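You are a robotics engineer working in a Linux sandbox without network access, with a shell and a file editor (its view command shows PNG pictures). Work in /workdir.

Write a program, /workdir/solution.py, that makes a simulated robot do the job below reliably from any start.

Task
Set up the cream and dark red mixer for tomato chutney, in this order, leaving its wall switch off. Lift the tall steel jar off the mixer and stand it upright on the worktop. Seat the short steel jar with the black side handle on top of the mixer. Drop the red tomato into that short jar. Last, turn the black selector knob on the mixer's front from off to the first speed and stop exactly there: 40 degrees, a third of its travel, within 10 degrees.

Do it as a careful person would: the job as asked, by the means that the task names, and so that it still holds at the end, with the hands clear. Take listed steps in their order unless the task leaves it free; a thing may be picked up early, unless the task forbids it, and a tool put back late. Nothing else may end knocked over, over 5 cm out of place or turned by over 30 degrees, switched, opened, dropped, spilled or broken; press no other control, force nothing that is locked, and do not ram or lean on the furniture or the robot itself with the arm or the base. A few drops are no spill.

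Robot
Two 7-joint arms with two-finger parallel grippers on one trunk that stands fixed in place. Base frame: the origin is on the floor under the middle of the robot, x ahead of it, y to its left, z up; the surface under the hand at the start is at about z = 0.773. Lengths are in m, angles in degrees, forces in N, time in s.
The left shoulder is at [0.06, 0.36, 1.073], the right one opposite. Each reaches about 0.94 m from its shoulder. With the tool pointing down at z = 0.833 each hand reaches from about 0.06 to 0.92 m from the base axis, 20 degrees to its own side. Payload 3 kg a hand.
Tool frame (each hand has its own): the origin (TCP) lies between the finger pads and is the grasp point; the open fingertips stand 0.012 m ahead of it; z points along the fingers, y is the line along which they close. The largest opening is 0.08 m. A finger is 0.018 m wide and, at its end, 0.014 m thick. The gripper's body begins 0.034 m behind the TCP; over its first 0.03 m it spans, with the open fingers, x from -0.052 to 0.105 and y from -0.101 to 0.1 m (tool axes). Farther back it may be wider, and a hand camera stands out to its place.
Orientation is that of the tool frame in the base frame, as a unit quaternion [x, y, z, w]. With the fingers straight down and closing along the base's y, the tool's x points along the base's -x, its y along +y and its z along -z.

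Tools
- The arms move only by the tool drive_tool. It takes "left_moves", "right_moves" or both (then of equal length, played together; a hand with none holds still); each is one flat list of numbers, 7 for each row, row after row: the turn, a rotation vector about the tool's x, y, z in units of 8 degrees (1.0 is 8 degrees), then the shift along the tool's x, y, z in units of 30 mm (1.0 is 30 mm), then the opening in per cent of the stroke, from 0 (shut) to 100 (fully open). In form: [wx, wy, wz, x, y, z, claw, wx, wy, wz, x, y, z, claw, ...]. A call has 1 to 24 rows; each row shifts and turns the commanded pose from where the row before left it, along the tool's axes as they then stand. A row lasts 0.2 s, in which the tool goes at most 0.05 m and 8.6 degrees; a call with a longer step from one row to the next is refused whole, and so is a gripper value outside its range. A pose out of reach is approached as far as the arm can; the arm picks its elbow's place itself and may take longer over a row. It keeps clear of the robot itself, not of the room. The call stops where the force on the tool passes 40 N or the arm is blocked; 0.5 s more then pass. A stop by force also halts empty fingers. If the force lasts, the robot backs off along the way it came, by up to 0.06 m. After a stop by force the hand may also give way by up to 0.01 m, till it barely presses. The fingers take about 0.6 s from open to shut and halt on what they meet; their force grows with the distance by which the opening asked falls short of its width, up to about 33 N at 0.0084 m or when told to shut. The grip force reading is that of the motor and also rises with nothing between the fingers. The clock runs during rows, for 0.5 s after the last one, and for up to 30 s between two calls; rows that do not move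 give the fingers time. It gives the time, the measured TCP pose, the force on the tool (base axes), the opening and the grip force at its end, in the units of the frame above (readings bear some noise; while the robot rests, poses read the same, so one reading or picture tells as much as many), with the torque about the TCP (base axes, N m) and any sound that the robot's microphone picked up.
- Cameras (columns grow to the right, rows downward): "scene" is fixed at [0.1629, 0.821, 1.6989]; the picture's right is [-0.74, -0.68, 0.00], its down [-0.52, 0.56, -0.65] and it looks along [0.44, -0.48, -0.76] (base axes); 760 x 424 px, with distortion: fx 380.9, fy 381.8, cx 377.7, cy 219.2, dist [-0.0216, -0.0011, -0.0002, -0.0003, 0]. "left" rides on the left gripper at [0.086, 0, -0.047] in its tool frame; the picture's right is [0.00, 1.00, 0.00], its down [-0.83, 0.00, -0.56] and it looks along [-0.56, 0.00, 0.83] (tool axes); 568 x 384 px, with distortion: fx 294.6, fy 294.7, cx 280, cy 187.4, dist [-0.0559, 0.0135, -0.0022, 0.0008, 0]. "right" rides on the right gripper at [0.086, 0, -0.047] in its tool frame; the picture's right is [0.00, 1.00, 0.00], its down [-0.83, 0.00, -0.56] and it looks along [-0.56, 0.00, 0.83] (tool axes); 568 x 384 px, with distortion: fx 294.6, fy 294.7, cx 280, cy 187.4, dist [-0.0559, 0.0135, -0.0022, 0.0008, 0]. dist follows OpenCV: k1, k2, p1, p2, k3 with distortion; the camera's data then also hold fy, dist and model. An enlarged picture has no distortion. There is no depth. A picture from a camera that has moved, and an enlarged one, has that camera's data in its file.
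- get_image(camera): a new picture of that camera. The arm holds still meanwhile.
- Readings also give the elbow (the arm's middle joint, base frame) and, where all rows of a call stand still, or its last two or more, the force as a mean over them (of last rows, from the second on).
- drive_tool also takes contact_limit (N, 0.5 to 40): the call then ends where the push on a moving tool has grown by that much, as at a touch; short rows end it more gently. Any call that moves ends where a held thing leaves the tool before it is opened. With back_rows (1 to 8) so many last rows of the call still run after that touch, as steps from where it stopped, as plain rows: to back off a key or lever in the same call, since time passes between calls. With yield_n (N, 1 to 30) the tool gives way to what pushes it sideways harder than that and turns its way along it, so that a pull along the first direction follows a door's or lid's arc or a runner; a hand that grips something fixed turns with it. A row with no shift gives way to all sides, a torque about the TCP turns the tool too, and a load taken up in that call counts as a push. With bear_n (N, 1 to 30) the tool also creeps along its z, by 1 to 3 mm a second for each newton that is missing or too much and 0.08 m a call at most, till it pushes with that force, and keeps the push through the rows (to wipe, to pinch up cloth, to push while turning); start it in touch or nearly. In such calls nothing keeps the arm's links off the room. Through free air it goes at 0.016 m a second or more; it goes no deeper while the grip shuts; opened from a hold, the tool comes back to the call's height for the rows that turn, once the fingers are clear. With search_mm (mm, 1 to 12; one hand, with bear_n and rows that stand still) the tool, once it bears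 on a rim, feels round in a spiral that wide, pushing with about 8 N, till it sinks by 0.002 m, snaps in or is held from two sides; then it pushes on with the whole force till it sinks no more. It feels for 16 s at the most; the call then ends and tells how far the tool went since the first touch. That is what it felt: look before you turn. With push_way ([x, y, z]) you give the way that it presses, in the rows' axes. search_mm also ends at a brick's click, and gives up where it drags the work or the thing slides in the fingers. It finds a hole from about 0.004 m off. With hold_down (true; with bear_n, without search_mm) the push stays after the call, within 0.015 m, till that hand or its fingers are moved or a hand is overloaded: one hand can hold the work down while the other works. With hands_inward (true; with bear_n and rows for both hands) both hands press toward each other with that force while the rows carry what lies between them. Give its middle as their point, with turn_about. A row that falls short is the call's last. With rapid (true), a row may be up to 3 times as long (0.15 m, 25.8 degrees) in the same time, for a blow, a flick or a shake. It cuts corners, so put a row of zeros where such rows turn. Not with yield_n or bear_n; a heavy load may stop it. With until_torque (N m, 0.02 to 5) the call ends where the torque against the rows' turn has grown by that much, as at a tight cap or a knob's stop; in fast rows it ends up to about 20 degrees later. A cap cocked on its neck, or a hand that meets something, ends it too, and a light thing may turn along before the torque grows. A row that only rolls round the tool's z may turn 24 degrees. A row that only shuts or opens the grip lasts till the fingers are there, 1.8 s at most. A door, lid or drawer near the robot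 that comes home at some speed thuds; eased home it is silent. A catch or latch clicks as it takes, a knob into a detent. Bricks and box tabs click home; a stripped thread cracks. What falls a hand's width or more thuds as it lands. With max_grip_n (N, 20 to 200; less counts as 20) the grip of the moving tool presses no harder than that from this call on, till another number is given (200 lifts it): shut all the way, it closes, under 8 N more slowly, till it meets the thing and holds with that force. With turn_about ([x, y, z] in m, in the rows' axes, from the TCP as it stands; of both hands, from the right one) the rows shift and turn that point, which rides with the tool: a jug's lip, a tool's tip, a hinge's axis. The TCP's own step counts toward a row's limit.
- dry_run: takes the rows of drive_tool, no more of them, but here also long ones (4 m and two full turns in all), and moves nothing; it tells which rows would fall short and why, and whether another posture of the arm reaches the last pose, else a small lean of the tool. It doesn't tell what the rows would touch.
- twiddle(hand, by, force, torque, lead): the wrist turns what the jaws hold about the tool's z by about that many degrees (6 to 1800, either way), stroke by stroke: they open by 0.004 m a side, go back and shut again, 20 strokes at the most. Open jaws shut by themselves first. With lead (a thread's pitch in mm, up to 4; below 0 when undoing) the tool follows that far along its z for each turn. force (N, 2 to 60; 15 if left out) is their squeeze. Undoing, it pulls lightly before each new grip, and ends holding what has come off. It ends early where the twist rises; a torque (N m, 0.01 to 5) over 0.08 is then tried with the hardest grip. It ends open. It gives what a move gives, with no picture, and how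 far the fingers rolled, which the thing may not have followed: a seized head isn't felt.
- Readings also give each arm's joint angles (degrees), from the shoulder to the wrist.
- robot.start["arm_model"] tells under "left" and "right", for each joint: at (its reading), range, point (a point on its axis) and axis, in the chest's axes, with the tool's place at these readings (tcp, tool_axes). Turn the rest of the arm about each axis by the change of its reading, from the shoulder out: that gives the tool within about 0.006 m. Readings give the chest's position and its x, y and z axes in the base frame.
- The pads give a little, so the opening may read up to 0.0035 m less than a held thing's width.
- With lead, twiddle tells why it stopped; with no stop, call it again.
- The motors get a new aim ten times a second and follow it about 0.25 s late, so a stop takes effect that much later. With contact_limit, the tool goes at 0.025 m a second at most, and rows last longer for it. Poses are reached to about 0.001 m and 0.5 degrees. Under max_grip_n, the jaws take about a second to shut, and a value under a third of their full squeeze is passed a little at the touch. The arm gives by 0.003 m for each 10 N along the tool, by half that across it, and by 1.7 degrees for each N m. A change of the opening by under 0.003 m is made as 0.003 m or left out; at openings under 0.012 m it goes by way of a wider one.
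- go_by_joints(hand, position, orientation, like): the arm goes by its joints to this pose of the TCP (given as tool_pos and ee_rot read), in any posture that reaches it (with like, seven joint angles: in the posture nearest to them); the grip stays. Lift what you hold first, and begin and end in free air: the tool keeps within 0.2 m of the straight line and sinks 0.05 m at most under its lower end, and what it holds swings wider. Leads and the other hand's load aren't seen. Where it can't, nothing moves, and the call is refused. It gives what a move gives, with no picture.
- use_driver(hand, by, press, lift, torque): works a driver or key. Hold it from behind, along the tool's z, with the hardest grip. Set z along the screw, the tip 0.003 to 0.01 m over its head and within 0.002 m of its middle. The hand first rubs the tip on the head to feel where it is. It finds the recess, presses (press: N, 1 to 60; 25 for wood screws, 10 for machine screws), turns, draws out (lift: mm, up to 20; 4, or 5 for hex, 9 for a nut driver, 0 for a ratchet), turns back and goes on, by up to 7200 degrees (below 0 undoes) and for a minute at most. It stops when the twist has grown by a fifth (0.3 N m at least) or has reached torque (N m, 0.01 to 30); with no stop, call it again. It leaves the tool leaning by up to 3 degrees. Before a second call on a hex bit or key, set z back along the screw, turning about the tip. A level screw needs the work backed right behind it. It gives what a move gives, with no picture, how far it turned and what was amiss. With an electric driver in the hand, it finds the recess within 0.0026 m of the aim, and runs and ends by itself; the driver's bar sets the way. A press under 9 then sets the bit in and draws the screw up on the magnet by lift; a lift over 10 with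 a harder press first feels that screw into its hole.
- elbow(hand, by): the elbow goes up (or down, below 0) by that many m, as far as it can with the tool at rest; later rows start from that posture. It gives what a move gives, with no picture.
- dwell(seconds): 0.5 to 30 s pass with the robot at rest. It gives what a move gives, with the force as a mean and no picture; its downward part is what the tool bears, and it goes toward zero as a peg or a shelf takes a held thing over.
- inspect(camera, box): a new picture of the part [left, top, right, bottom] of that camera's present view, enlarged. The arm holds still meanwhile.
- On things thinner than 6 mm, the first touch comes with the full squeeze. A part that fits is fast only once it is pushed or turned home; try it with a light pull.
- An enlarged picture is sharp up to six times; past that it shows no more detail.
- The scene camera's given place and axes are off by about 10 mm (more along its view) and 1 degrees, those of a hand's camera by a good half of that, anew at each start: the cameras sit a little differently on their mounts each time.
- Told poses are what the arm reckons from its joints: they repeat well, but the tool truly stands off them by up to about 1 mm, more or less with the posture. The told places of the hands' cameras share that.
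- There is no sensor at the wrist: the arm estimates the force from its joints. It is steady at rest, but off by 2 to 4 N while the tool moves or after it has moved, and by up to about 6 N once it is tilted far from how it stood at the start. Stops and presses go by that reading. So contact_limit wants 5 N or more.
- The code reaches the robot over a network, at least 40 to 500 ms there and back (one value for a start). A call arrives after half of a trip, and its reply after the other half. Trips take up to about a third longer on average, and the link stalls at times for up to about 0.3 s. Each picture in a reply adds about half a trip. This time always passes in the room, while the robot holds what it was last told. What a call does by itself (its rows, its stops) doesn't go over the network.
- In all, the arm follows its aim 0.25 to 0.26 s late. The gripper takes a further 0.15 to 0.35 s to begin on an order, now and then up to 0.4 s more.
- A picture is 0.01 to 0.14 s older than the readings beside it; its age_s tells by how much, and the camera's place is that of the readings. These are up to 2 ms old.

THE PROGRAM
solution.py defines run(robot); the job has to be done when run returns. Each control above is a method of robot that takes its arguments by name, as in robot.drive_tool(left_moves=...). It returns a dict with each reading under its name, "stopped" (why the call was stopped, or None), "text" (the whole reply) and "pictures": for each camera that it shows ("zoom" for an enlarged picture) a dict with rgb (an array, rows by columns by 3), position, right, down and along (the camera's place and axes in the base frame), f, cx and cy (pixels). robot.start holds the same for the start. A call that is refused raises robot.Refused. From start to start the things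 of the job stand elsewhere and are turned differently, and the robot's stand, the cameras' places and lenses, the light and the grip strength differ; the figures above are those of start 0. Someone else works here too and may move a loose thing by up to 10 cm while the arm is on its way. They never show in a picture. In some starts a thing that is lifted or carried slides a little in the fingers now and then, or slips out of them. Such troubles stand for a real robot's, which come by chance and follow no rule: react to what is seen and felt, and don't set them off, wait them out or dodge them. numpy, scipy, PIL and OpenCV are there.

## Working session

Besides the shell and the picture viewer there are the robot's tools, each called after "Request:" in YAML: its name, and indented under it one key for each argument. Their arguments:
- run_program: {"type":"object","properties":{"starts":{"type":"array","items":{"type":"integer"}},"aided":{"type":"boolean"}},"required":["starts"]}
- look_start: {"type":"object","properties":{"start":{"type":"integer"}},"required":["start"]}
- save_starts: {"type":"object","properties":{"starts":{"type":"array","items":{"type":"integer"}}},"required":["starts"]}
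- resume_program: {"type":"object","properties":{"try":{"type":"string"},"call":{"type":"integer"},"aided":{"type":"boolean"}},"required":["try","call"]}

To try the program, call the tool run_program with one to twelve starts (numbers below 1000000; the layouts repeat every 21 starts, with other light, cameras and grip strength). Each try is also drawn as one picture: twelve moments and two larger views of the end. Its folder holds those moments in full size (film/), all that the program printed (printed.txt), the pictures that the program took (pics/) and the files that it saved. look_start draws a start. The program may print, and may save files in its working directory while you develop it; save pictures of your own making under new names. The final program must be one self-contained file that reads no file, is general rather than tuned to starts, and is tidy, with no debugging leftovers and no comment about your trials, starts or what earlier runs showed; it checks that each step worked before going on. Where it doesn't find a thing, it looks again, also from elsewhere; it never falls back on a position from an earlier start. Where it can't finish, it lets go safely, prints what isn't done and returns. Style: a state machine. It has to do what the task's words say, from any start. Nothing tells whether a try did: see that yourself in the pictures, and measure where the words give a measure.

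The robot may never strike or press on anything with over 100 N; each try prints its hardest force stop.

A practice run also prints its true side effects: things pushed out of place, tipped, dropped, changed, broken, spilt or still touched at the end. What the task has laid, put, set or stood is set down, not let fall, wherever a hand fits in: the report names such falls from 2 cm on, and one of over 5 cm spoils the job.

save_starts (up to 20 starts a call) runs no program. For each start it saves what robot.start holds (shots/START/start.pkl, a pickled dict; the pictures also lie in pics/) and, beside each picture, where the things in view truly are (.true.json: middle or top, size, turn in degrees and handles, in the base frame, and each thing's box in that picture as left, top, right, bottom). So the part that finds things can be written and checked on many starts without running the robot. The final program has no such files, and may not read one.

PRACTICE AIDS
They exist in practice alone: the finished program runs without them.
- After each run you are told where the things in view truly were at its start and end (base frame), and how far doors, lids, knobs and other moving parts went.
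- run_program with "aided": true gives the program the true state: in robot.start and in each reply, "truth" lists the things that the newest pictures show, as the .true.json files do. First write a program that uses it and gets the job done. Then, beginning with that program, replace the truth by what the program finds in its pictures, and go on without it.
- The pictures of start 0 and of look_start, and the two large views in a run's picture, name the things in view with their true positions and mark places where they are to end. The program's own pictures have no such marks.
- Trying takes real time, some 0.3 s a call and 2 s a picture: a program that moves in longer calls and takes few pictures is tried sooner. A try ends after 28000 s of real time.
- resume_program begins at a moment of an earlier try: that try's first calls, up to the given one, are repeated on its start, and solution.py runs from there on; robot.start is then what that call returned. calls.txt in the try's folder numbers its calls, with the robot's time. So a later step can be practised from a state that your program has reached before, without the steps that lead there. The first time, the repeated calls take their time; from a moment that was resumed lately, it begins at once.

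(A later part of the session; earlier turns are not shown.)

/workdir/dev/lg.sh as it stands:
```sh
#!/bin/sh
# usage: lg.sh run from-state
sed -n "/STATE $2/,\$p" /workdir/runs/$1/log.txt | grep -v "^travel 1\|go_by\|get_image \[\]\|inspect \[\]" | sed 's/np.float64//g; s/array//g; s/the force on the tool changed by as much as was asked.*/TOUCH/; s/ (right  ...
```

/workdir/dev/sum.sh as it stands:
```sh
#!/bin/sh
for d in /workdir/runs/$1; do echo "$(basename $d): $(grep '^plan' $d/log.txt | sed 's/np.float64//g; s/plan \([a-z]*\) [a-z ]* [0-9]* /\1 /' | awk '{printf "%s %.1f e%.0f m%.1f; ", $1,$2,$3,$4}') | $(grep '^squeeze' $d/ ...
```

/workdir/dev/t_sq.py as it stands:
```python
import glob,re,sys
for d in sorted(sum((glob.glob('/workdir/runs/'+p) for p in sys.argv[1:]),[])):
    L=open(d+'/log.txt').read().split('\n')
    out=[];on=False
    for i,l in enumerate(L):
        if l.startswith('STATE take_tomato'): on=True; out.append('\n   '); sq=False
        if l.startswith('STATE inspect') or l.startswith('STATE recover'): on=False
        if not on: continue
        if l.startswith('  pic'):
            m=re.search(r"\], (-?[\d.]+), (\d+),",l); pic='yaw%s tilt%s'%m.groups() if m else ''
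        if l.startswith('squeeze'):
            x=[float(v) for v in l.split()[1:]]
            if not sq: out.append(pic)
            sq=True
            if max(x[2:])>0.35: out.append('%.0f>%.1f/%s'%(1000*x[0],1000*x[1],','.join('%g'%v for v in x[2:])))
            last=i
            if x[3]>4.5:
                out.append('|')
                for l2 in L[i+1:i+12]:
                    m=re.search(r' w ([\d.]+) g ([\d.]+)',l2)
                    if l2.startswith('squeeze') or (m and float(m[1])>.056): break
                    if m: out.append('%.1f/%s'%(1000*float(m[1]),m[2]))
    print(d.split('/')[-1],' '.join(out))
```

Request:
run_program:
  starts: [46,53,60,61,62,63,64,65,73,77,79,75]
  aided: true

```text
start 46: the program ran to its end; ended at 492 s after 258 calls; force stops 0; side effects: none; picture: runs/048_start46/film.png
truly, at the start (base frame, m): tall mixer jar middle [0.91, -0.352, 1.018], turned 0.0 degrees; main worktop top [0.683, 0.447, 0.773], turned 0.0 degrees; small mixer jar middle [0.472, -0.108, 0.826], turned 104.0 degrees; ripe tomato middle [0.464, -0.418, 0.791], turned -169.0 degrees; mixer speed knob middle [0.774, -0.353, 0.841], turned to 0.0 degrees (shut 0.0, open 120.0); pressure cooker lid middle [0.63, -0.7, 1.069], turned 150.0 degrees; pressure cooker middle [0.64, -0.706, 0.97], turned 150.0 degrees; puri press lid middle [0.701, 0.12, 0.897], turned to 110.0 degrees (shut 0.0, open 110.0); tall mixer jar lid middle [0.885, -0.353, 1.125], turned 0.0 degrees
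truly, at the end (base frame, m): tall mixer jar middle [0.644, -0.17, 0.858], turned 3.0 degrees; main worktop top [0.683, 0.447, 0.773], turned 0.0 degrees; small mixer jar middle [0.87, -0.334, 0.986], turned 128.0 degrees; ripe tomato middle [0.618, -0.259, 0.791], turned -41.0 degrees; mixer speed knob middle [0.774, -0.353, 0.841], turned to 0.0 degrees (shut 0.0, open 120.0); tall mixer jar lid middle [0.619, -0.171, 0.965], turned 3.0 degrees; brass pestle middle [0.774, -0.053, 0.861], turned 0.0 degrees; peppercorn cup middle [0.836, -0.173, 0.811], turned 6.0 degrees; mixer grinder middle [0.885, -0.353, 0.864], turned -90.0 degrees; brass mortar middle [0.664, -0.023, 0.816], turned 0.0 degrees; puri press lid middle [0.701, 0.12, 0.897], turned to 110.0 degrees (shut 0.0, open 110.0)
truly, parts that move: mixer speed knob turns from 0 (shut) to 120 (open) degrees: 0 at the start, 0 to 0 on the way, 0 at the end; puri press lid turns from 0 (shut) to 110 (open) degrees: 110 at the start, 110 to 110 on the way, 110 at the end; mixer wall switch turns from -11 (shut) to 11 (open) degrees: -11 at the start, -11 to -11 on the way, -11 at the end; coconut scraper crank turns from 0 (shut) to 360 (open) degrees: -0.4 at the start, -0.4 to -0.4 on the way, -0.4 at the end; mixer coupler turns from 0 (shut) to 360 (open) degrees: 0 at the start, 0 to 0 on the way, 0 at the end; top ladle drawer slides from 0 (shut) to 430 (open) mm: 51 at the start, 51 to 51 on the way, 51 at the end; large burner knob turns from 0 (shut) to 160 (open) degrees: 0 at the start, 0 to 0 on the way, 0 at the end
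Setback in drop_tomato: a move was stopped
Setback in take_tomato: the hand met something on its way
Setback in take_tomato: the hand met something on its way
Setback in take_tomato: the hand met something on its way
Setback in take_tomato: the hand met something on its way
Setback in take_tomato: the hand met something on its way
Not done: drop the tomato into the short jar
Not done: turn the knob to the first speed

start 53: the program ran to its end; ended at 300 s after 155 calls; force stops 0; side effects: none; picture: runs/048_start53/film.png
truly, at the start (base frame, m): tall mixer jar middle [0.908, -0.376, 1.012], turned 2.0 degrees; main worktop top [0.653, 0.414, 0.767], turned 2.0 degrees; small mixer jar middle [0.539, -0.416, 0.82], turned 129.0 degrees; mixer jar seat top [0.884, -0.377, 0.927], turned 2.0 degrees; ripe tomato middle [0.386, -0.273, 0.785], turned 144.0 degrees; mixer speed knob middle [0.772, -0.382, 0.835], turned to 0.0 degrees (shut 0.0, open 120.0); puri press lid middle [0.683, 0.088, 0.891], turned to 110.0 degrees (shut 0.0, open 110.0); pressure cooker lid middle [0.641, -0.733, 1.062], turned 152.0 degrees; pressure cooker middle [0.652, -0.739, 0.964], turned 152.0 degrees; brass mortar middle [0.651, -0.056, 0.81], turned 2.0 degrees
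truly, at the end (base frame, m): tall mixer jar middle [0.537, -0.156, 0.852], turned -17.0 degrees; main worktop top [0.653, 0.414, 0.767], turned 2.0 degrees; small mixer jar middle [0.867, -0.39, 0.98], turned -145.0 degrees; mixer jar seat top [0.884, -0.377, 0.927], turned 2.0 degrees; ripe tomato middle [0.876, -0.359, 0.978], turned 110.0 degrees; mixer speed knob middle [0.772, -0.382, 0.835], turned to 40.2 degrees (shut 0.0, open 120.0); mixer grinder middle [0.884, -0.377, 0.858], turned -88.0 degrees; peppercorn cup middle [0.828, -0.199, 0.805], turned 8.0 degrees; tall mixer jar lid middle [0.514, -0.149, 0.958], turned -17.0 degrees; mixer grinder plug middle [1.047, -0.511, 0.942], turned -88.0 degrees; pressure cooker lid middle [0.641, -0.733, 1.062], turned 152.0 degrees; brass pestle middle [0.762, -0.082, 0.854], turned 2.0 degrees; mixer wall switch middle [1.044, -0.591, 0.946], turned to -11.0 degrees (shut -11.0, open 11.0); pressure cooker middle [0.652, -0.739, 0.964], turned 152.0 degrees; mixer grinder cord middle [1.027, -0.468, 0.803]; brass mortar middle [0.651, -0.056, 0.81], turned 2.0 degrees
truly, parts that move: mixer speed knob turns from 0 (shut) to 120 (open) degrees: 0 at the start, 0 to 40.2 on the way, 40.2 at the end; puri press lid turns from 0 (shut) to 110 (open) degrees: 110 at the start, 110 to 110 on the way, 110 at the end; mixer wall switch turns from -11 (shut) to 11 (open) degrees: -11 at the start, -11 to -11 on the way, -11 at the end; top ladle drawer slides from 0 (shut) to 430 (open) mm: 76 at the start, 76 to 76 on the way, 76 at the end; mixer coupler turns from 0 (shut) to 360 (open) degrees: 0 at the start, 0 to 0 on the way, 0 at the end; coconut scraper crank turns from 0 (shut) to 360 (open) degrees: -0.4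 at the start, -0.4 to -0.4 on the way, -0.4 at the end

start 60: the program ran to its end; ended at 298 s after 156 calls; force stops 0; side effects: none; picture: runs/048_start60/film.png
truly, at the start (base frame, m): tall mixer jar middle [0.873, -0.141, 1.028], turned -1.0 degrees; main worktop top [0.666, 0.663, 0.783], turned -1.0 degrees; small mixer jar middle [0.634, -0.101, 0.835], turned 63.0 degrees; ripe tomato middle [0.432, 0.193, 0.801], turned -68.0 degrees; mixer speed knob middle [0.737, -0.138, 0.851], turned to 0.0 degrees (shut 0.0, open 120.0); tall mixer jar lid middle [0.849, -0.141, 1.134], turned -1.0 degrees; pressure cooker lid middle [0.585, -0.482, 1.078], turned 149.0 degrees; puri press lid middle [0.676, 0.336, 0.907], turned to 110.0 degrees (shut 0.0, open 110.0); brass mortar middle [0.636, 0.194, 0.826], turned -1.0 degrees; pressure cooker middle [0.595, -0.488, 0.98], turned 149.0 degrees; brass pestle middle [0.745, 0.162, 0.87], turned -1.0 degrees
truly, at the end (base frame, m): tall mixer jar middle [0.413, 0.059, 0.868], turned 19.0 degrees; main worktop top [0.666, 0.663, 0.783], turned -1.0 degrees; small mixer jar middle [0.852, -0.118, 0.995], turned 85.0 degrees; ripe tomato middle [0.868, -0.14, 0.995], turned 129.0 degrees; mixer speed knob middle [0.737, -0.138, 0.851], turned to 39.9 degrees (shut 0.0, open 120.0); mixer grinder middle [0.849, -0.141, 0.874], turned -91.0 degrees; peppercorn cup middle [0.804, 0.04, 0.821], turned 4.0 degrees; mixer grinder plug middle [1.004, -0.284, 0.958], turned -91.0 degrees; pressure cooker lid middle [0.585, -0.482, 1.078], turned 149.0 degrees; tall mixer jar lid middle [0.389, 0.051, 0.974], turned 19.0 degrees; brass pestle middle [0.745, 0.162, 0.87], turned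 -1.0 degrees; mixer wall switch middle [0.996, -0.364, 0.962], turned to -11.0 degrees (shut -11.0, open 11.0); pressure cooker middle [0.595, -0.488, 0.98], turned 149.0 degrees; mixer grinder cord middle [0.986, -0.24, 0.819]; brass mortar middle [0.636, 0.194, 0.826], turned -1.0 degrees
truly, parts that move: mixer speed knob turns from 0 (shut) to 120 (open) degrees: 0 at the start, 0 to 40 on the way, 39.9 at the end; puri press lid turns from 0 (shut) to 110 (open) degrees: 110 at the start, 110 to 110 on the way, 110 at the end; mixer wall switch turns from -11 (shut) to 11 (open) degrees: -11 at the start, -11 to -11 on the way, -11 at the end; top ladle drawer slides from 0 (shut) to 430 (open) mm: 62 at the start, 62 to 62 on the way, 62 at the end; mixer coupler turns from 0 (shut) to 360 (open) degrees: -0 at the start, -0 to -0 on the way, -0 at the end; large burner knob turns from 0 (shut) to 160 (open) degrees: 0 at the start, 0 to 0 on the way, 0 at the end; coconut scraper crank turns from 0 (shut) to 360 (open) degrees: -0.4 at the start, -0.4 to -0.4 on the way, -0.4 at the end

start 61: the program ran to its end; ended at 435 s after 181 calls; force stops 0; side effects: none; picture: runs/048_start61/film.png
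truly, at the start (base frame, m): tall mixer jar middle [0.842, -0.204, 1.023], turned -2.0 degrees; main worktop top [0.651, 0.604, 0.778], turned -2.0 degrees; small mixer jar middle [0.539, -0.037, 0.83], turned -5.0 degrees; mixer jar seat top [0.818, -0.203, 0.937], turned -2.0 degrees; ripe tomato middle [0.319, 0.116, 0.796], turned 108.0 degrees; mixer speed knob middle [0.707, -0.199, 0.845], turned to 0.0 degrees (shut 0.0, open 120.0); tall mixer jar lid middle [0.818, -0.203, 1.129], turned -2.0 degrees; pressure cooker lid middle [0.547, -0.539, 1.073], turned 148.0 degrees; puri press lid middle [0.655, 0.276, 0.901], turned to 110.0 degrees (shut 0.0, open 110.0); pressure cooker middle [0.557, -0.545, 0.975], turned 148.0 degrees; mixer grinder middle [0.818, -0.203, 0.868], turned -92.0 degrees; kadhi ladle middle [0.959, 0.231, 1.252], turned -92.0 degrees; mixer grinder plug middle [0.97, -0.35, 0.952], turned -92.0 degrees
truly, at the end (base frame, m): tall mixer jar middle [0.391, -0.26, 0.863], turned -39.0 degrees; main worktop top [0.651, 0.604, 0.778], turned -2.0 degrees; small mixer jar middle [0.839, -0.193, 0.99], turned 26.0 degrees; mixer jar seat top [0.818, -0.204, 0.937], turned -2.0 degrees; ripe tomato middle [0.818, -0.225, 0.992], turned 171.0 degrees; mixer speed knob middle [0.706, -0.199, 0.845], turned to 40.6 degrees (shut 0.0, open 120.0); mixer grinder middle [0.818, -0.204, 0.868], turned -92.0 degrees; tall mixer jar lid middle [0.372, -0.244, 0.969], turned -39.0 degrees; peppercorn cup middle [0.776, -0.021, 0.815], turned 3.0 degrees; mixer grinder plug middle [0.97, -0.35, 0.952], turned -92.0 degrees; pressure cooker lid middle [0.547, -0.539, 1.073], turned 148.0 degrees; brass pestle middle [0.72, 0.101, 0.865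], turned -2.0 degrees; mixer wall switch middle [0.961, -0.429, 0.957], turned to -11.0 degrees (shut -11.0, open 11.0); pressure cooker middle [0.557, -0.545, 0.975], turned 148.0 degrees; mixer grinder cord middle [0.953, -0.305, 0.813]; brass mortar middle [0.612, 0.135, 0.82], turned -2.0 degrees
truly, parts that move: mixer speed knob turns from 0 (shut) to 120 (open) degrees: 0 at the start, 0 to 40.7 on the way, 40.6 at the end; puri press lid turns from 0 (shut) to 110 (open) degrees: 110 at the start, 110 to 110 on the way, 110 at the end; mixer wall switch turns from -11 (shut) to 11 (open) degrees: -11 at the start, -11 to -11 on the way, -11 at the end; top ladle drawer slides from 0 (shut) to 430 (open) mm: 0 at the start, 0 to 0 on the way, 0 at the end; large burner knob turns from 0 (shut) to 160 (open) degrees: 0 at the start, 0 to 0 on the way, 0 at the end; mixer coupler turns from 0 (shut) to 360 (open) degrees: 0 at the start, 0 to 0 on the way, 0 at the end; right pot cupboard door turns from 0 (shut) to 105 (open) degrees: 0 at the start, 0 to 0 on the way, 0 at the end; coconut scraper crank turns from 0 (shut) to 360 (open) degrees: -0.4 at the start, -0.4 to -0.4 on the way, -0.4 at the end
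Setback in take_short_jar: the short jar is no longer where it was

start 62: the program ran to its end; ended at 339 s after 155 calls; force stops 0; side effects: none; picture: runs/048_start62/film.png
truly, at the start (base frame, m): tall mixer jar middle [0.86, -0.006, 1.028], turned 5.0 degrees; main worktop top [0.568, 0.772, 0.783], turned 5.0 degrees; small mixer jar middle [0.506, -0.073, 0.836], turned -150.0 degrees; mixer jar seat top [0.836, -0.008, 0.943], turned 5.0 degrees; ripe tomato middle [0.59, 0.175, 0.801], turned -38.0 degrees; mixer speed knob middle [0.725, -0.018, 0.851], turned to 0.0 degrees (shut 0.0, open 120.0); pressure cooker lid middle [0.61, -0.375, 1.079], turned 155.0 degrees; tall mixer jar lid middle [0.836, -0.008, 1.135], turned 5.0 degrees; pressure cooker middle [0.621, -0.38, 0.98], turned 155.0 degrees; puri press lid middle [0.613, 0.447, 0.907], turned to 110.0 degrees (shut 0.0, open 110.0); brass mortar middle [0.588, 0.302, 0.826], turned 5.0 degrees; kadhi ladle middle [0.921, 0.441, 1.258], turned -85.0 degrees
truly, at the end (base frame, m): tall mixer jar middle [0.364, 0.287, 0.868], turned 46.0 degrees; main worktop top [0.568, 0.772, 0.783], turned 5.0 degrees; small mixer jar middle [0.835, -0.031, 0.996], turned -95.0 degrees; mixer jar seat top [0.836, -0.008, 0.943], turned 5.0 degrees; ripe tomato middle [0.855, -0.009, 0.996], turned -90.0 degrees; mixer speed knob middle [0.725, -0.018, 0.851], turned to 40.2 degrees (shut 0.0, open 120.0); mixer grinder middle [0.836, -0.008, 0.874], turned -85.0 degrees; peppercorn cup middle [0.772, 0.167, 0.821], turned 10.0 degrees; mixer grinder plug middle [1.005, -0.134, 0.958], turned -85.0 degrees; pressure cooker lid middle [0.61, -0.375, 1.079], turned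 155.0 degrees; brass pestle middle [0.701, 0.281, 0.871], turned 5.0 degrees; mixer wall switch middle [1.006, -0.214, 0.963], turned to -11.0 degrees (shut -11.0, open 11.0); pressure cooker middle [0.621, -0.38, 0.98], turned 155.0 degrees; mixer grinder cord middle [0.983, -0.092, 0.819]; brass mortar middle [0.588, 0.302, 0.826], turned 5.0 degrees
truly, parts that move: mixer speed knob turns from 0 (shut) to 120 (open) degrees: 0 at the start, 0 to 40.2 on the way, 40.2 at the end; puri press lid turns from 0 (shut) to 110 (open) degrees: 110 at the start, 110 to 110 on the way, 110 at the end; mixer wall switch turns from -11 (shut) to 11 (open) degrees: -11 at the start, -11 to -11 on the way, -11 at the end; mixer coupler turns from 0 (shut) to 360 (open) degrees: -0 at the start, -0 to -0 on the way, -0 at the end; coconut scraper crank turns from 0 (shut) to 360 (open) degrees: -0.4 at the start, -0.4 to -0.4 on the way, -0.4 at the end

start 63: the program ran to its end; ended at 363 s after 181 calls; force stops 0; side effects: none; picture: runs/048_start63/film.png
truly, at the start (base frame, m): tall mixer jar middle [0.861, -0.07, 1.018], turned 7.0 degrees; main worktop top [0.545, 0.698, 0.773], turned 7.0 degrees; small mixer jar middle [0.64, -0.106, 0.826], turned 91.0 degrees; ripe tomato middle [0.448, 0.106, 0.791], turned -83.0 degrees; mixer speed knob middle [0.726, -0.086, 0.841], turned to 0.0 degrees (shut 0.0, open 120.0); tall mixer jar lid middle [0.837, -0.073, 1.125], turned 7.0 degrees; kadhi ladle middle [0.908, 0.379, 1.248], turned -83.0 degrees; puri press lid middle [0.6, 0.375, 0.897], turned to 110.0 degrees (shut 0.0, open 110.0); pressure cooker lid middle [0.622, -0.447, 1.069], turned 157.0 degrees; flour sieve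 middle [0.893, 0.495, 1.303], turned -83.0 degrees; brass pestle middle [0.692, 0.212, 0.861], turned 7.0 degrees; pressure cooker middle [0.633, -0.452, 0.97], turned 157.0 degrees; brass mortar middle [0.58, 0.229, 0.816], turned 7.0 degrees; coconut scraper crank middle [0.878, 0.314, 0.913], turned to -0.4 degrees (shut 0.0, open 360.0)
truly, at the end (base frame, m): tall mixer jar middle [0.361, 0.206, 0.858], turned 34.0 degrees; main worktop top [0.545, 0.698, 0.773], turned 7.0 degrees; small mixer jar middle [0.818, -0.064, 0.986], turned 154.0 degrees; mixer speed knob middle [0.726, -0.086, 0.841], turned to 39.9 degrees (shut 0.0, open 120.0); mixer grinder middle [0.837, -0.073, 0.864], turned -83.0 degrees; peppercorn cup middle [0.767, 0.1, 0.811], turned 12.0 degrees; mixer grinder plug middle [1.01, -0.193, 0.948], turned -83.0 degrees; pressure cooker lid middle [0.622, -0.447, 1.069], turned 157.0 degrees; brass pestle middle [0.692, 0.212, 0.861], turned 7.0 degrees; mixer wall switch middle [1.013, -0.273, 0.952], turned to -11.0 degrees (shut -11.0, open 11.0); pressure cooker middle [0.633, -0.452, 0.97], turned 157.0 degrees; mixer grinder cord middle [0.986, -0.152, 0.809]; brass mortar middle [0.58, 0.229, 0.816], turned 7.0 degrees
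truly, parts that move: mixer speed knob turns from 0 (shut) to 120 (open) degrees: 0 at the start, 0 to 39.9 on the way, 39.9 at the end; puri press lid turns from 0 (shut) to 110 (open) degrees: 110 at the start, 110 to 110 on the way, 110 at the end; coconut scraper crank turns from 0 (shut) to 360 (open) degrees: -0.4 at the start, -0.4 to -0.4 on the way, -0.4 at the end; mixer wall switch turns from -11 (shut) to 11 (open) degrees: -11 at the start, -11 to -11 on the way, -11 at the end; mixer coupler turns from 0 (shut) to 360 (open) degrees: 0 at the start, 0 to 0 on the way, 0 at the end; top ladle drawer slides from 0 (shut) to 430 (open) mm: 31.4 at the start, 31.4 to 31.4 on the way, 31.4 at the end; large burner knob turns from 0 (shut) to 160 (open) degrees: 0 at the start, 0 to 0 on the way, 0 at the end
Setback in take_short_jar: the short jar is no longer where it was

start 64: the program ran to its end; ended at 318 s after 155 calls; force stops 0; side effects: none; picture: runs/048_start64/film.png
truly, at the start (base frame, m): tall mixer jar middle [0.841, -0.077, 1.015], turned -3.0 degrees; main worktop top [0.663, 0.735, 0.77], turned -3.0 degrees; small mixer jar middle [0.481, 0.034, 0.822], turned 24.0 degrees; mixer jar seat top [0.817, -0.075, 0.929], turned -3.0 degrees; ripe tomato middle [0.407, -0.101, 0.788], turned 14.0 degrees; mixer speed knob middle [0.705, -0.069, 0.837], turned to 0.0 degrees (shut 0.0, open 120.0); tall mixer jar lid middle [0.817, -0.075, 1.121], turned -3.0 degrees; puri press lid middle [0.661, 0.407, 0.893], turned to 110.0 degrees (shut 0.0, open 110.0); pressure cooker lid middle [0.541, -0.407, 1.065], turned 147.0 degrees; brass mortar middle [0.616, 0.267, 0.812], turned -3.0 degrees; pressure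 cooker middle [0.551, -0.413, 0.967], turned 147.0 degrees; brass pestle middle [0.724, 0.23, 0.857], turned -3.0 degrees; kadhi ladle middle [0.965, 0.357, 1.244], turned -93.0 degrees; peeled chikoo middle [0.743, 0.366, 0.793], turned -6.0 degrees; small mixer jar lid middle [0.446, 0.447, 0.79], turned -3.0 degrees; mixer grinder middle [0.817, -0.075, 0.86], turned -93.0 degrees
truly, at the end (base frame, m): tall mixer jar middle [0.411, 0.281, 0.855], turned 38.0 degrees; main worktop top [0.663, 0.735, 0.77], turned -3.0 degrees; small mixer jar middle [0.831, -0.056, 0.982], turned 53.0 degrees; mixer jar seat top [0.817, -0.075, 0.929], turned -3.0 degrees; mixer speed knob middle [0.705, -0.069, 0.837], turned to 39.6 degrees (shut 0.0, open 120.0); mixer grinder middle [0.817, -0.075, 0.86], turned -93.0 degrees; peppercorn cup middle [0.778, 0.107, 0.807], turned 2.0 degrees; mixer grinder plug middle [0.967, -0.224, 0.944], turned -93.0 degrees; pressure cooker lid middle [0.541, -0.407, 1.065], turned 147.0 degrees; brass pestle middle [0.724, 0.23, 0.857], turned -3.0 degrees; mixer wall switch middle [0.956, -0.304, 0.949], turned to -11.0 degrees (shut -11.0, open 11.0); pressure cooker middle [0.551, -0.413, 0.967], turned 147.0 degrees; mixer grinder cord middle [0.95, -0.179, 0.805]; brass mortar middle [0.616, 0.267, 0.812], turned -3.0 degrees
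truly, parts that move: mixer speed knob turns from 0 (shut) to 120 (open) degrees: 0 at the start, 0 to 39.6 on the way, 39.6 at the end; puri press lid turns from 0 (shut) to 110 (open) degrees: 110 at the start, 110 to 110 on the way, 110 at the end; mixer wall switch turns from -11 (shut) to 11 (open) degrees: -11 at the start, -11 to -11 on the way, -11 at the end; coconut scraper crank turns from 0 (shut) to 360 (open) degrees: -0.4 at the start, -0.4 to -0.4 on the way, -0.4 at the end; mixer coupler turns from 0 (shut) to 360 (open) degrees: -0 at the start, -0 to -0 on the way, -0 at the end; top ladle drawer slides from 0 (shut) to 430 (open) mm: 0 at the start, 0 to 0 on the way, 0 at the end; middle ladle drawer slides from 0 (shut) to 430 (open) mm: 48 at the start, 48 to 48 on the way, 48 at the end; large burner knob turns from 0 (shut) to 160 (open) degrees: 0 at the start, 0 to 0 on the way, 0 at the end

start 65: the program ran to its end; ended at 303 s after 156 calls; force stops 0; side effects: none; picture: runs/048_start65/film.png
truly, at the start (base frame, m): tall mixer jar middle [0.797, -0.192, 1.029], turned -4.0 degrees; main worktop top [0.635, 0.623, 0.784], turned -4.0 degrees; small mixer jar middle [0.416, 0.118, 0.837], turned -129.0 degrees; mixer jar seat top [0.772, -0.19, 0.944], turned -4.0 degrees; ripe tomato middle [0.482, -0.121, 0.802], turned -58.0 degrees; mixer speed knob middle [0.661, -0.181, 0.852], turned to 0.0 degrees (shut 0.0, open 120.0); tall mixer jar lid middle [0.772, -0.19, 1.136], turned -4.0 degrees; kadhi ladle middle [0.929, 0.239, 1.259], turned -94.0 degrees; puri press lid middle [0.627, 0.296, 0.908], turned to 110.0 degrees (shut 0.0, open 110.0); flour sieve middle [0.937, 0.356, 1.314],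 turned -94.0 degrees; brass pestle middle [0.686, 0.118, 0.872], turned -4.0 degrees; coconut scraper crank middle [0.887, 0.181, 0.924], turned to -0.4 degrees (shut 0.0, open 360.0); brass mortar middle [0.579, 0.156, 0.827], turned -4.0 degrees; pressure cooker lid middle [0.489, -0.515, 1.08], turned 146.0 degrees; peeled chikoo middle [0.708, 0.253, 0.807], turned -7.0 degrees; bhaji masher middle [0.945, 0.473, 1.267], turned -94.0 degrees
truly, at the end (base frame, m): tall mixer jar middle [0.359, -0.024, 0.869], turned 31.0 degrees; main worktop top [0.635, 0.623, 0.784], turned -4.0 degrees; small mixer jar middle [0.757, -0.206, 0.997], turned -130.0 degrees; mixer jar seat top [0.772, -0.19, 0.944], turned -4.0 degrees; mixer speed knob middle [0.661, -0.181, 0.852], turned to 39.6 degrees (shut 0.0, open 120.0); mixer grinder middle [0.772, -0.19, 0.875], turned -94.0 degrees; tall mixer jar lid middle [0.338, -0.036, 0.976], turned 31.0 degrees; peppercorn cup middle [0.737, -0.006, 0.822], turned 1.0 degrees; mixer grinder plug middle [0.919, -0.342, 0.959], turned -94.0 degrees; pressure cooker lid middle [0.489, -0.515, 1.08], turned 146.0 degrees; brass pestle middle [0.686, 0.118, 0.872], turned -4.0 degrees; mixer wall switch middle [0.907, -0.421, 0.963], turned to -11.0 degrees (shut -11.0, open 11.0); pressure cooker middle [0.499, -0.522, 0.981], turned 146.0 degrees; mixer grinder cord middle [0.904, -0.297, 0.82]; brass mortar middle [0.579, 0.156, 0.827], turned -4.0 degrees
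truly, parts that move: mixer speed knob turns from 0 (shut) to 120 (open) degrees: 0 at the start, 0 to 39.6 on the way, 39.6 at the end; puri press lid turns from 0 (shut) to 110 (open) degrees: 110 at the start, 110 to 110 on the way, 110 at the end; coconut scraper crank turns from 0 (shut) to 360 (open) degrees: -0.4 at the start, -0.4 to -0.4 on the way, -0.4 at the end; mixer wall switch turns from -11 (shut) to 11 (open) degrees: -11 at the start, -11 to -11 on the way, -11 at the end; mixer coupler turns from 0 (shut) to 360 (open) degrees: -0 at the start, -0 to -0 on the way, -0 at the end

start 73: the program ran to its end; ended at 427 s after 182 calls; force stops 0; side effects: none; picture: runs/048_start73/film.png
truly, at the start (base frame, m): tall mixer jar middle [0.812, -0.318, 1.013], turned -3.0 degrees; main worktop top [0.636, 0.493, 0.768], turned -3.0 degrees; small mixer jar middle [0.358, -0.208, 0.82], turned -91.0 degrees; ripe tomato middle [0.492, -0.09, 0.786], turned 86.0 degrees; mixer speed knob middle [0.676, -0.31, 0.836], turned to 0.0 degrees (shut 0.0, open 120.0); pressure cooker lid middle [0.511, -0.648, 1.063], turned 147.0 degrees; tall mixer jar lid middle [0.788, -0.317, 1.119], turned -3.0 degrees; pressure cooker middle [0.521, -0.654, 0.965], turned 147.0 degrees; puri press lid middle [0.633, 0.166, 0.892], turned to 110.0 degrees (shut 0.0, open 110.0); small mixer jar lid middle [0.418, 0.206, 0.789], turned -3.0 degrees
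truly, at the end (base frame, m): tall mixer jar middle [0.38, 0.042, 0.853], turned 45.0 degrees; main worktop top [0.636, 0.493, 0.768], turned -3.0 degrees; small mixer jar middle [0.81, -0.33, 0.98], turned -33.0 degrees; ripe tomato middle [0.804, -0.305, 0.981], turned -177.0 degrees; mixer speed knob middle [0.676, -0.311, 0.836], turned to 40.7 degrees (shut 0.0, open 120.0); mixer grinder middle [0.788, -0.317, 0.859], turned -93.0 degrees; peppercorn cup middle [0.749, -0.134, 0.806], turned 2.0 degrees; mixer grinder plug middle [0.937, -0.466, 0.943], turned -93.0 degrees; pressure cooker lid middle [0.511, -0.648, 1.063], turned 147.0 degrees; mixer wall switch middle [0.927, -0.546, 0.947], turned to -11.0 degrees (shut -11.0, open 11.0); brass pestle middle [0.696, -0.011, 0.855], turned -3.0 degrees; pressure cooker middle [0.521, -0.654, 0.965], turned 147.0 degrees; mixer grinder cord middle [0.921, -0.421, 0.804]; brass mortar middle [0.588, 0.025, 0.811], turned -3.0 degrees
truly, parts that move: mixer speed knob turns from 0 (shut) to 120 (open) degrees: 0 at the start, 0 to 41.6 on the way, 40.7 at the end; puri press lid turns from 0 (shut) to 110 (open) degrees: 110 at the start, 110 to 110 on the way, 110 at the end; mixer wall switch turns from -11 (shut) to 11 (open) degrees: -11 at the start, -11 to -11 on the way, -11 at the end; coconut scraper crank turns from 0 (shut) to 360 (open) degrees: -0.4 at the start, -0.4 to -0.4 on the way, -0.4 at the end; mixer coupler turns from 0 (shut) to 360 (open) degrees: 0 at the start, 0 to 0 on the way, 0 at the end; top ladle drawer slides from 0 (shut) to 430 (open) mm: 0 at the start, 0 to 0 on the way, 0 at the end
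Setback in take_short_jar: the short jar is no longer where it was

start 77: the program ran to its end; ended at 332 s after 156 calls; force stops 0; side effects: none; picture: runs/048_start77/film.png
truly, at the start (base frame, m): tall mixer jar middle [0.831, -0.167, 1.015], turned -4.0 degrees; main worktop top [0.669, 0.648, 0.769], turned -4.0 degrees; small mixer jar middle [0.552, -0.056, 0.822], turned 85.0 degrees; mixer jar seat top [0.806, -0.165, 0.929], turned -4.0 degrees; ripe tomato middle [0.391, 0.169, 0.787], turned 42.0 degrees; mixer speed knob middle [0.695, -0.156, 0.837], turned to 0.0 degrees (shut 0.0, open 120.0); pressure cooker lid middle [0.524, -0.49, 1.065], turned 146.0 degrees; puri press lid middle [0.661, 0.321, 0.893], turned to 110.0 degrees (shut 0.0, open 110.0); pressure cooker middle [0.534, -0.497, 0.967], turned 146.0 degrees; tea pan middle [0.533, -0.765, 0.952], turned 176.0 degrees; large burner knob middle [0.382, -0.577, 0.827], turned to 0.0 degrees (shut 0.0, open 160.0); kadhi ladle middle [0.963, 0.265, 1.244], turned -94.0 degrees; small burner knob middle [0.368, -0.753, 0.827], turned to 0.0 degrees (shut 0.0, open 160.0); flour sieve middle [0.971, 0.381, 1.299], turned -94.0 degrees; brass mortar middle [0.612, 0.181, 0.812], turned -4.0 degrees; brass pestle middle [0.72, 0.143, 0.857], turned -4.0 degrees
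truly, at the end (base frame, m): tall mixer jar middle [0.394, 0.019, 0.855], turned 30.0 degrees; main worktop top [0.669, 0.648, 0.769], turned -4.0 degrees; small mixer jar middle [0.799, -0.14, 0.982], turned 106.0 degrees; mixer jar seat top [0.806, -0.165, 0.929], turned -4.0 degrees; ripe tomato middle [0.827, -0.16, 0.981], turned -2.0 degrees; mixer speed knob middle [0.695, -0.156, 0.837], turned to 39.8 degrees (shut 0.0, open 120.0); mixer grinder middle [0.806, -0.165, 0.86], turned -94.0 degrees; peppercorn cup middle [0.771, 0.019, 0.807], turned 1.0 degrees; mixer grinder plug middle [0.953, -0.316, 0.944], turned -94.0 degrees; pressure cooker lid middle [0.524, -0.49, 1.065], turned 146.0 degrees; brass pestle middle [0.72, 0.143, 0.857], turned -4.0 degrees; mixer wall switch middle [0.941, -0.396, 0.949], turned to -11.0 degrees (shut -11.0, open 11.0); pressure cooker middle [0.534, -0.497, 0.967], turned 146.0 degrees; mixer grinder cord middle [0.938, -0.271, 0.805]; brass mortar middle [0.612, 0.181, 0.812], turned -4.0 degrees
truly, parts that move: mixer speed knob turns from 0 (shut) to 120 (open) degrees: 0 at the start, 0 to 39.8 on the way, 39.8 at the end; puri press lid turns from 0 (shut) to 110 (open) degrees: 110 at the start, 110 to 110 on the way, 110 at the end; large burner knob turns from 0 (shut) to 160 (open) degrees: 0 at the start, 0 to 0 on the way, 0 at the end; small burner knob turns from 0 (shut) to 160 (open) degrees: 0 at the start, 0 to 0 on the way, 0 at the end; hood fan knob turns from 0 (shut) to 120 (open) degrees: 0 at the start, 0 to 0 on the way, 0 at the end; mixer wall switch turns from -11 (shut) to 11 (open) degrees: -11 at the start, -11 to -11 on the way, -11 at the end; coconut scraper crank turns from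 0 (shut) to 360 (open) degrees: -0.4 at the start, -0.4 to -0.4 on the way, -0.4 at the end; top ladle drawer slides from 0 (shut) to 430 (open) mm: 0 at the start, 0 to 0 on the way, 0 at the end

start 79: the program ran to its end; ended at 78 s after 43 calls; force stops 0; side effects: none; picture: runs/048_start79/film.png
truly, at the start (base frame, m): tall mixer jar middle [0.894, -0.362, 1.013], turned -1.0 degrees; main worktop top [0.685, 0.442, 0.767], turned -1.0 degrees; small mixer jar middle [0.639, -0.24, 0.82], turned -2.0 degrees; ripe tomato middle [0.425, -0.309, 0.785], turned 117.0 degrees; mixer speed knob middle [0.758, -0.36, 0.835], turned to 0.0 degrees (shut 0.0, open 120.0); small mixer jar lid middle [0.479, 0.146, 0.788], turned -1.0 degrees; tall mixer jar lid middle [0.87, -0.362, 1.119], turned -1.0 degrees
truly, at the end (base frame, m): tall mixer jar middle [0.893, -0.361, 1.013], turned 0.0 degrees; main worktop top [0.685, 0.442, 0.767], turned -1.0 degrees; small mixer jar middle [0.639, -0.24, 0.82], turned -2.0 degrees; ripe tomato middle [0.425, -0.309, 0.785], turned 117.0 degrees; mixer speed knob middle [0.758, -0.36, 0.835], turned to 0.0 degrees (shut 0.0, open 120.0); tall mixer jar lid middle [0.869, -0.361, 1.119], turned 0.0 degrees; mixer grinder plug middle [1.025, -0.505, 0.942], turned -91.0 degrees; mixer grinder middle [0.87, -0.362, 0.858], turned -91.0 degrees; mixer wall switch middle [1.018, -0.585, 0.947], turned to -11.0 degrees (shut -11.0, open 11.0)
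truly, parts that move: mixer speed knob turns from 0 (shut) to 120 (open) degrees: 0 at the start, 0 to 0 on the way, 0 at the end; mixer wall switch turns from -11 (shut) to 11 (open) degrees: -11 at the start, -11 to -11 on the way, -11 at the end; coconut scraper crank turns from 0 (shut) to 360 (open) degrees: -0.4 at the start, -0.4 to -0.4 on the way, -0.4 at the end
Setback in take_tall_jar: a move was stopped
Setback in recover: a pose was out of reach
Setback in recover: a pose was out of reach
Setback in recover: a pose was out of reach
Setback in recover: a pose was out of reach
Setback in recover: a pose was out of reach
Setback in recover: a pose was out of reach
Setback in recover: a pose was out of reach
Setback in recover: a pose was out of reach
Not done: stand the tall jar on the worktop
Not done: seat the short jar on the mixer
Not done: drop the tomato into the short jar
Not done: turn the knob to the first speed

start 75: the program ran to its end; ended at 314 s after 157 calls; force stops 0; side effects: none; picture: runs/048_start75/film.png
truly, at the start (base frame, m): tall mixer jar middle [0.919, -0.123, 1.022], turned 4.0 degrees; main worktop top [0.644, 0.661, 0.777], turned 4.0 degrees; small mixer jar middle [0.517, 0.0, 0.829], turned -146.0 degrees; mixer jar seat top [0.894, -0.125, 0.937], turned 4.0 degrees; ripe tomato middle [0.472, -0.138, 0.795], turned 94.0 degrees; mixer speed knob middle [0.783, -0.132, 0.845], turned to 0.0 degrees (shut 0.0, open 120.0); puri press lid middle [0.682, 0.335, 0.901], turned to 110.0 degrees (shut 0.0, open 110.0); tall mixer jar lid middle [0.894, -0.125, 1.128], turned 4.0 degrees; brass mortar middle [0.654, 0.191, 0.82], turned 4.0 degrees; kadhi ladle middle [0.99, 0.322, 1.251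], turned -86.0 degrees; brass pestle middle [0.766, 0.168, 0.864], turned 4.0 degrees; pressure cooker lid middle [0.66, -0.487, 1.072], turned 154.0 degrees; peeled chikoo middle [0.768, 0.304, 0.8], turned 1.0 degrees; flour sieve middle [0.981, 0.439, 1.307], turned -86.0 degrees; small mixer jar lid middle [0.464, 0.349, 0.798], turned 4.0 degrees; small steel bowl middle [0.777, 0.31, 0.792], turned 91.0 degrees
truly, at the end (base frame, m): tall mixer jar middle [0.43, 0.182, 0.862], turned 44.0 degrees; main worktop top [0.644, 0.661, 0.777], turned 4.0 degrees; small mixer jar middle [0.871, -0.133, 0.989], turned -169.0 degrees; mixer jar seat top [0.894, -0.125, 0.937], turned 4.0 degrees; mixer speed knob middle [0.783, -0.132, 0.845], turned to 40.4 degrees (shut 0.0, open 120.0); mixer grinder middle [0.894, -0.125, 0.868], turned -86.0 degrees; peppercorn cup middle [0.834, 0.052, 0.815], turned 9.0 degrees; mixer grinder plug middle [1.061, -0.255, 0.952], turned -86.0 degrees; pressure cooker lid middle [0.66, -0.487, 1.072], turned 154.0 degrees; brass pestle middle [0.766, 0.168, 0.864], turned 4.0 degrees; pressure cooker middle [0.671, -0.492, 0.974], turned 154.0 degrees; mixer wall switch middle [1.06, -0.335, 0.956], turned to -11.0 degrees (shut -11.0, open 11.0); mixer grinder cord middle [1.04, -0.212, 0.813]; brass mortar middle [0.654, 0.191, 0.82], turned 4.0 degrees
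truly, parts that move: mixer speed knob turns from 0 (shut) to 120 (open) degrees: 0 at the start, 0 to 40.4 on the way, 40.4 at the end; puri press lid turns from 0 (shut) to 110 (open) degrees: 110 at the start, 110 to 110 on the way, 110 at the end; mixer wall switch turns from -11 (shut) to 11 (open) degrees: -11 at the start, -11 to -11 on the way, -11 at the end; coconut scraper crank turns from 0 (shut) to 360 (open) degrees: -0.4 at the start, -0.4 to -0.4 on the way, -0.4 at the end; mixer coupler turns from 0 (shut) to 360 (open) degrees: 0 at the start, 0 to 0 on the way, 0 at the end
```

```bash
cd /workdir && dev/sum.sh '048*' | cut -c1-330; python dev/t_sq.py '048*' | cut -c1-160
```

```text
048_start46: stand -1.3 e23 m4.4; seat -0.2 e25 m2.3; drop -0.2 e34 m1.0; drop -1.3 e26 m-0.0; drop -1.3 e26 m-0.0; drop -1.2 e26 m-0.0; drop -1.3 e26 m-0.0; drop -1.3 e26 m-0.0;  | 48.2>50.5/15.4  | tall 1.9 short 2.6 
048_start53: stand -1.0 e34 m4.6; seat -0.2 e29 m2.2; drop -0.5 e14 m0.7; turn -0.6 e12 m0.6;  | 44.8>47.1/10.1  | tall 0.7 short 3.1 
048_start60: stand -1.1 e23 m4.1; seat -0.1 e31 m2.2; drop -0.4 e35 m0.6; turn -0.4 e17 m0.6;  | 46.3>48.1/11.6  | tall 1.8 short 4.6 
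048_start61: stand -1.3 e6 m3.6; seat -0.1 e34 m1.7; seat -0.1 e37 m2.2; drop -0.2 e34 m0.9; turn -0.6 e11 m0.6;  | 45.2>48.4/13.3  | tall 1.3 short 3.4 
048_start62: stand -0.7 e16 m3.2; seat -0.3 e29 m2.2; drop -0.3 e32 m0.9; turn -0.3 e17 m0.9;  | 47.6>49.8/18.9  | tall 1.9 short 2.2 
048_start63: stand -1.0 e26 m4.5; seat -0.1 e34 m2.1; seat -0.2 e41 m1.3; drop -0.5 e33 m0.5; turn -0.6 e11 m0.6;  | 44.4>48.3/14.2  | tall 1.1 short 2.0 
048_start64: stand -0.5 e25 m3.4; seat -0.1 e33 m2.9; drop -0.2 e39 m1.0; turn -0.4 e15 m0.9;  | 43.8>46.3/16.4  | tall 0.2 short 2.0 
048_start65: stand -1.2 e18 m2.8; seat -0.1 e35 m1.4; drop -0.2 e50 m1.0; turn -0.6 e10 m0.6;  | 45.1>47.7/14.4  | tall 2.4 short 3.8 
048_start73: stand -1.1 e26 m3.0; seat -0.4 e17 m0.9; seat -0.3 e23 m1.0; drop -0.4 e26 m1.0; turn -0.9 e9 m0.4;  | 45.7>48.2/10.3  | tall 1.7 short -1.0 
048_start75: stand -0.9 e14 m3.8; seat -0.5 e18 m2.2; drop -0.3 e30 m0.9; turn -0.7 e9 m0.5;  | 44.6>47.1/9.3  | tall 1.9 short 3.0 
048_start77: stand -1.1 e25 m2.9; seat -0.2 e27 m0.9; drop -0.2 e37 m1.0; turn -0.5 e13 m0.6;  | 43.8>46.1/13.1  | tall 1.2 short 3.7 
048_start79: stand -1.1 e11 m2.7;  |  | 
048_start46 
    yaw-169.0 tilt22 48>50.5/15.4,15.4,15.4 | 50.5/14.7 50.5/15.3 48.4/0.0 
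    
    
    
    
   
048_start53 
    yaw144.0 tilt22 45>47.1/10.1,10.1,10.1 | 47.1/9.5 47.1/9.5 47.1/9.3 47.1/9.8 47.1/9.3
048_start60 
    yaw-68.0 tilt22 46>48.1/11.6,11.6,11.6 | 48.1/11.1 48.1/10.6 47.9/10.1 47.9/10.5 47.9/10.1
048_start61 
    yaw108.0 tilt22 45>48.4/13.3,13.3,13.3 | 48.4/12.5 48.4/12.6 48.4/13.2 48.4/12.7 48.4/12.7
048_start62 
    yaw-38.0 tilt22 48>49.8/18.9,18.9,18.9 | 49.8/19.3 50.1/18.9 50.1/19.6 49.8/19.1
048_start63 
    yaw-83.0 tilt22 44>48.3/14.2,14.2,14.2 | 48.2/15.0 48.0/13.0 48.0/13.4 48.0/13.4
048_start64 
    yaw14.0 tilt22 44>46.3/16.4,16.4,16.4 | 46.3/16.9 46.3/17.0 46.3/16.2 46.3/16.6
048_start65 
    yaw-58.0 tilt22 45>47.7/14.4,14.4,14.4 | 47.7/14.6 47.7/14.8 47.7/14.6 47.7/14.9
048_start73 
    yaw86.0 tilt22 46>48.2/10.3,10.3,10.3 | 48.2/10.1 48.2/9.6 48.2/9.7 48.2/10.3 48.2/10.0
048_start75 
    yaw94.0 tilt22 45>47.1/9.3,9.3,9.3 | 47.1/9.3 47.1/9.7 47.1/9.8 47.1/9.4 47.1/9.2 47.1/9.5
048_start77 
    yaw42.0 tilt22 44>46.1/13.1,13.1,13.1 | 46.1/12.8 46.1/13.1 46.1/12.9 46.1/12.9 46.1/12.6 55.9/0.1 55.9/0.0 55.9/0.0
048_start79 
```

```bash
cd /workdir && dev/lg.sh 048_start79 take_tall_jar 16 420; sed -n '/STATE drop_tomato/,$p' runs/048_start46/log.txt | grep -v "^travel 1\|go_by\|^ring" | sed 's/np.float64//g; s/array//g; s/the force on the tool changed by as much as was asked.*/TOUCH/' | cut -c1-200 | head -34
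```

```text
STATE take_tall_jar
plan stand the tall jar on the worktop 1440 -1.1225 11.4859 2.6726 [('grip', (65.0), (-110.0)), ('place', (65.0), (-126.0))]
  drive r t 54.7 [0.8707, -0.3627, 1.1917] F [2.6, -0.9, -0.9] w 0.0599 g 0.1 q [3, 39, -2, 51, -9, 66, -156] 
  drive r t 59.3 [0.8708, -0.3627, 1.1349] F [1.5, 1.3, 0.4] w 0.0599 g 0.0 q [3, 37, -2, 63, -10, 57, -155] 
  drive r t 61.0 [0.8704, -0.3622, 1.1344] F [1.8, 0.7, -1.3] w 0.0336 g 32.0 q [3, 37, -2, 63, -10, 57, -155] 
  drive r t 62.7 [0.8697, -0.362, 1.1797] F [3.0, 0.5, -1.5] w 0.0 g 25.3 q [2, 38, -1, 55, -9, 64, -156] ['stopped in row 6: the held thing left the tool; the commanded pose is now the measured one']
SETBACK a move was stopped
STATE recover
  drive r t 64.5 [0.8699, -0.362, 1.18] F [2.1, -0.4, -1.2] w 0.0605 g 0.1 q [2, 38, -1, 55, -9, 64, -156] 
  drive r t 66.7 [0.8696, -0.3623, 1.2102] F [1.6, 0.1, -2.6] w 0.0605 g 0.0 q [2, 41, -1, 46, -9, 70, -157] 
  drive r t 67.9 [0.8691, -0.3623, 1.2351] F [1.4, -1.3, -0.9] w 0.0605 g 0.0 q [3, 51, -3, 24, -7, 82, -159] ['right hand out of reach, approached as far as the arm can: row 2 (row 2: the arm is stretched; short by 0.013 m and 0.0 degrees)']
SETBACK a pose was out of reach
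STATE recover
  drive r t 69.3 [0.867, -0.3612, 1.239] F [0.9, -0.2, -3.1] w 0.0605 g 0.0 q [4, 48, -4, 28, -6, 80, -159] ['right hand out of reach, approached as far as the arm can: row 3 (row 3: the arm is stretched; short by 0.007 m and 0.0 degrees)']
SETBACK a pose was out of reach
STATE recover
STATE drop_tomato
  drive r t 239.0 [0.6342, -0.3914, 1.0993] F [-1.2, -2.2, 0.0] w 0.0484 g 0.0 q [-5, 5, 2, 108, 1, 69, 1] ['heard: thud', 'stopped in row 11 (right hand): the held thing left the tool; the commanded 
SETBACK a move was stopped
STATE recover
  drive r t 240.5 [0.6341, -0.3913, 1.0991] F [-1.5, -2.0, 0.2] w 0.0716 g 0.1 q [-5, 5, 2, 108, 1, 69, 1] 
  drive r t 242.6 [0.6339, -0.3912, 1.1299] F [-0.7, -2.0, -2.5] w 0.0716 g 0.2 q [-5, 4, 2, 105, 1, 74, 1] 
  drive r t 243.9 [0.634, -0.3914, 1.1797] F [0.5, -1.1, 0.6] w 0.0716 g 0.0 q [-5, 3, 2, 98, 1, 81, 1] 
STATE inspect_mixer
  drive r t 245.3 [0.6341, -0.3913, 1.18] F [0.6, -1.0, 0.6] w 0.0794 g 0.0 q [-5, 4, 2, 98, 1, 81, 1] 
  pic 39 get_image [('tall mixer jar', [0.644, -0.17, 0.858], 3.0, 0, None, [0.773, 0.944]), ('small mixer jar', [0.87, -0.334, 0.986], 128.0, 0, None, [0.933, 1.038]), ('ripe tomato', [0.618, -0.259,
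  pic 40 get_image [('tall mixer jar', [0.644, -0.17, 0.858], 3.0, 0, None, [0.773, 0.944]), ('small mixer jar', [0.87, -0.334, 0.986], 128.0, 0, None, [0.933, 1.038]), ('ripe tomato', [0.618, -0.259,
red share 0.0
on mixer None [True, np.True_, np.False_, False] (([ 0.0012, -0.0009,  0.    ]), (0.0))
STATE survey
  pic 41 get_image []
  pic 42 get_image []
  pic 43 get_image []
  pic 44 get_image []
  pic 45 get_image []
  pic 46 get_image []
survey [True, np.True_, np.False_, False] [(([-0.2648,  0.1829,  0.    ]), (3.0796197697609258)), (([ 0.0012, -0.0009,  0.16  ]), (130.0)), (([-0.2674,  0.0953,  0.    ]), (0.0))]
STATE take_tomato
plan drop the tomato into the short jar 1890 -1.3464 26.0657 -0.0463 [('grip', (60.0), (160.0)), ('place', (65.0), (90.0))]
  drive r t 271.3 [0.6169, -0.2582, 1.0991] F [-1.8, -1.4, 1.7] w 0.0716 g 0.0 q [8, -3, -4, 123, 35, 53, -86] 
  drive r t 276.4 [0.6167, -0.258, 1.0315] F [-0.9, -0.7, 1.7] w 0.0716 g 0.0 q [9, 1, -4, 127, 40, 45, -93] 
  drive r t 281.5 [0.6171, -0.2584, 0.9633] F [-0.3, -1.7, -0.4] w 0.0716 g 0.0 q [8, 8, -3, 129, 47, 39, -101] 
  drive r t 283.6 [0.6168, -0.2579, 0.956] F [-1.6, -4.2, 0.2] w 0.0716 g 0.0 q [8, 9, -2, 129, 48, 38, -102] ["stopped in row 7 (right hand): TOUCH
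  drive r t 284.4 [0.6172, -0.2579, 0.9587] F [-1.0, -2.7, -1.7] w 0.0716 g 0.0 q [8, 8, -2, 129, 47, 38, -101] 
  drive r t 286.1 [0.6171, -0.258, 0.9555] F [-0.9, -2.1, 0.6] w 0.0716 g 0.0 q [8, 9, -2, 129, 48, 38, -102] ["stopped in row 5 (right hand): TOUCH
SETBACK the hand met something on its way
STATE recover
  drive r t 288.2 [0.6169, -0.2586, 0.9859] F [-1.6, -3.7, 0.5] w 0.0716 g 0.0 q [8, 6, -3, 129, 44, 41, -98] 
  drive r t 290.2 [0.617, -0.2579, 1.0999] F [-0.5, -1.8, -1.2] w 0.0716 g 0.1 q [8, -3, -4, 123, 35, 53, -86] 
STATE inspect_mixer
```

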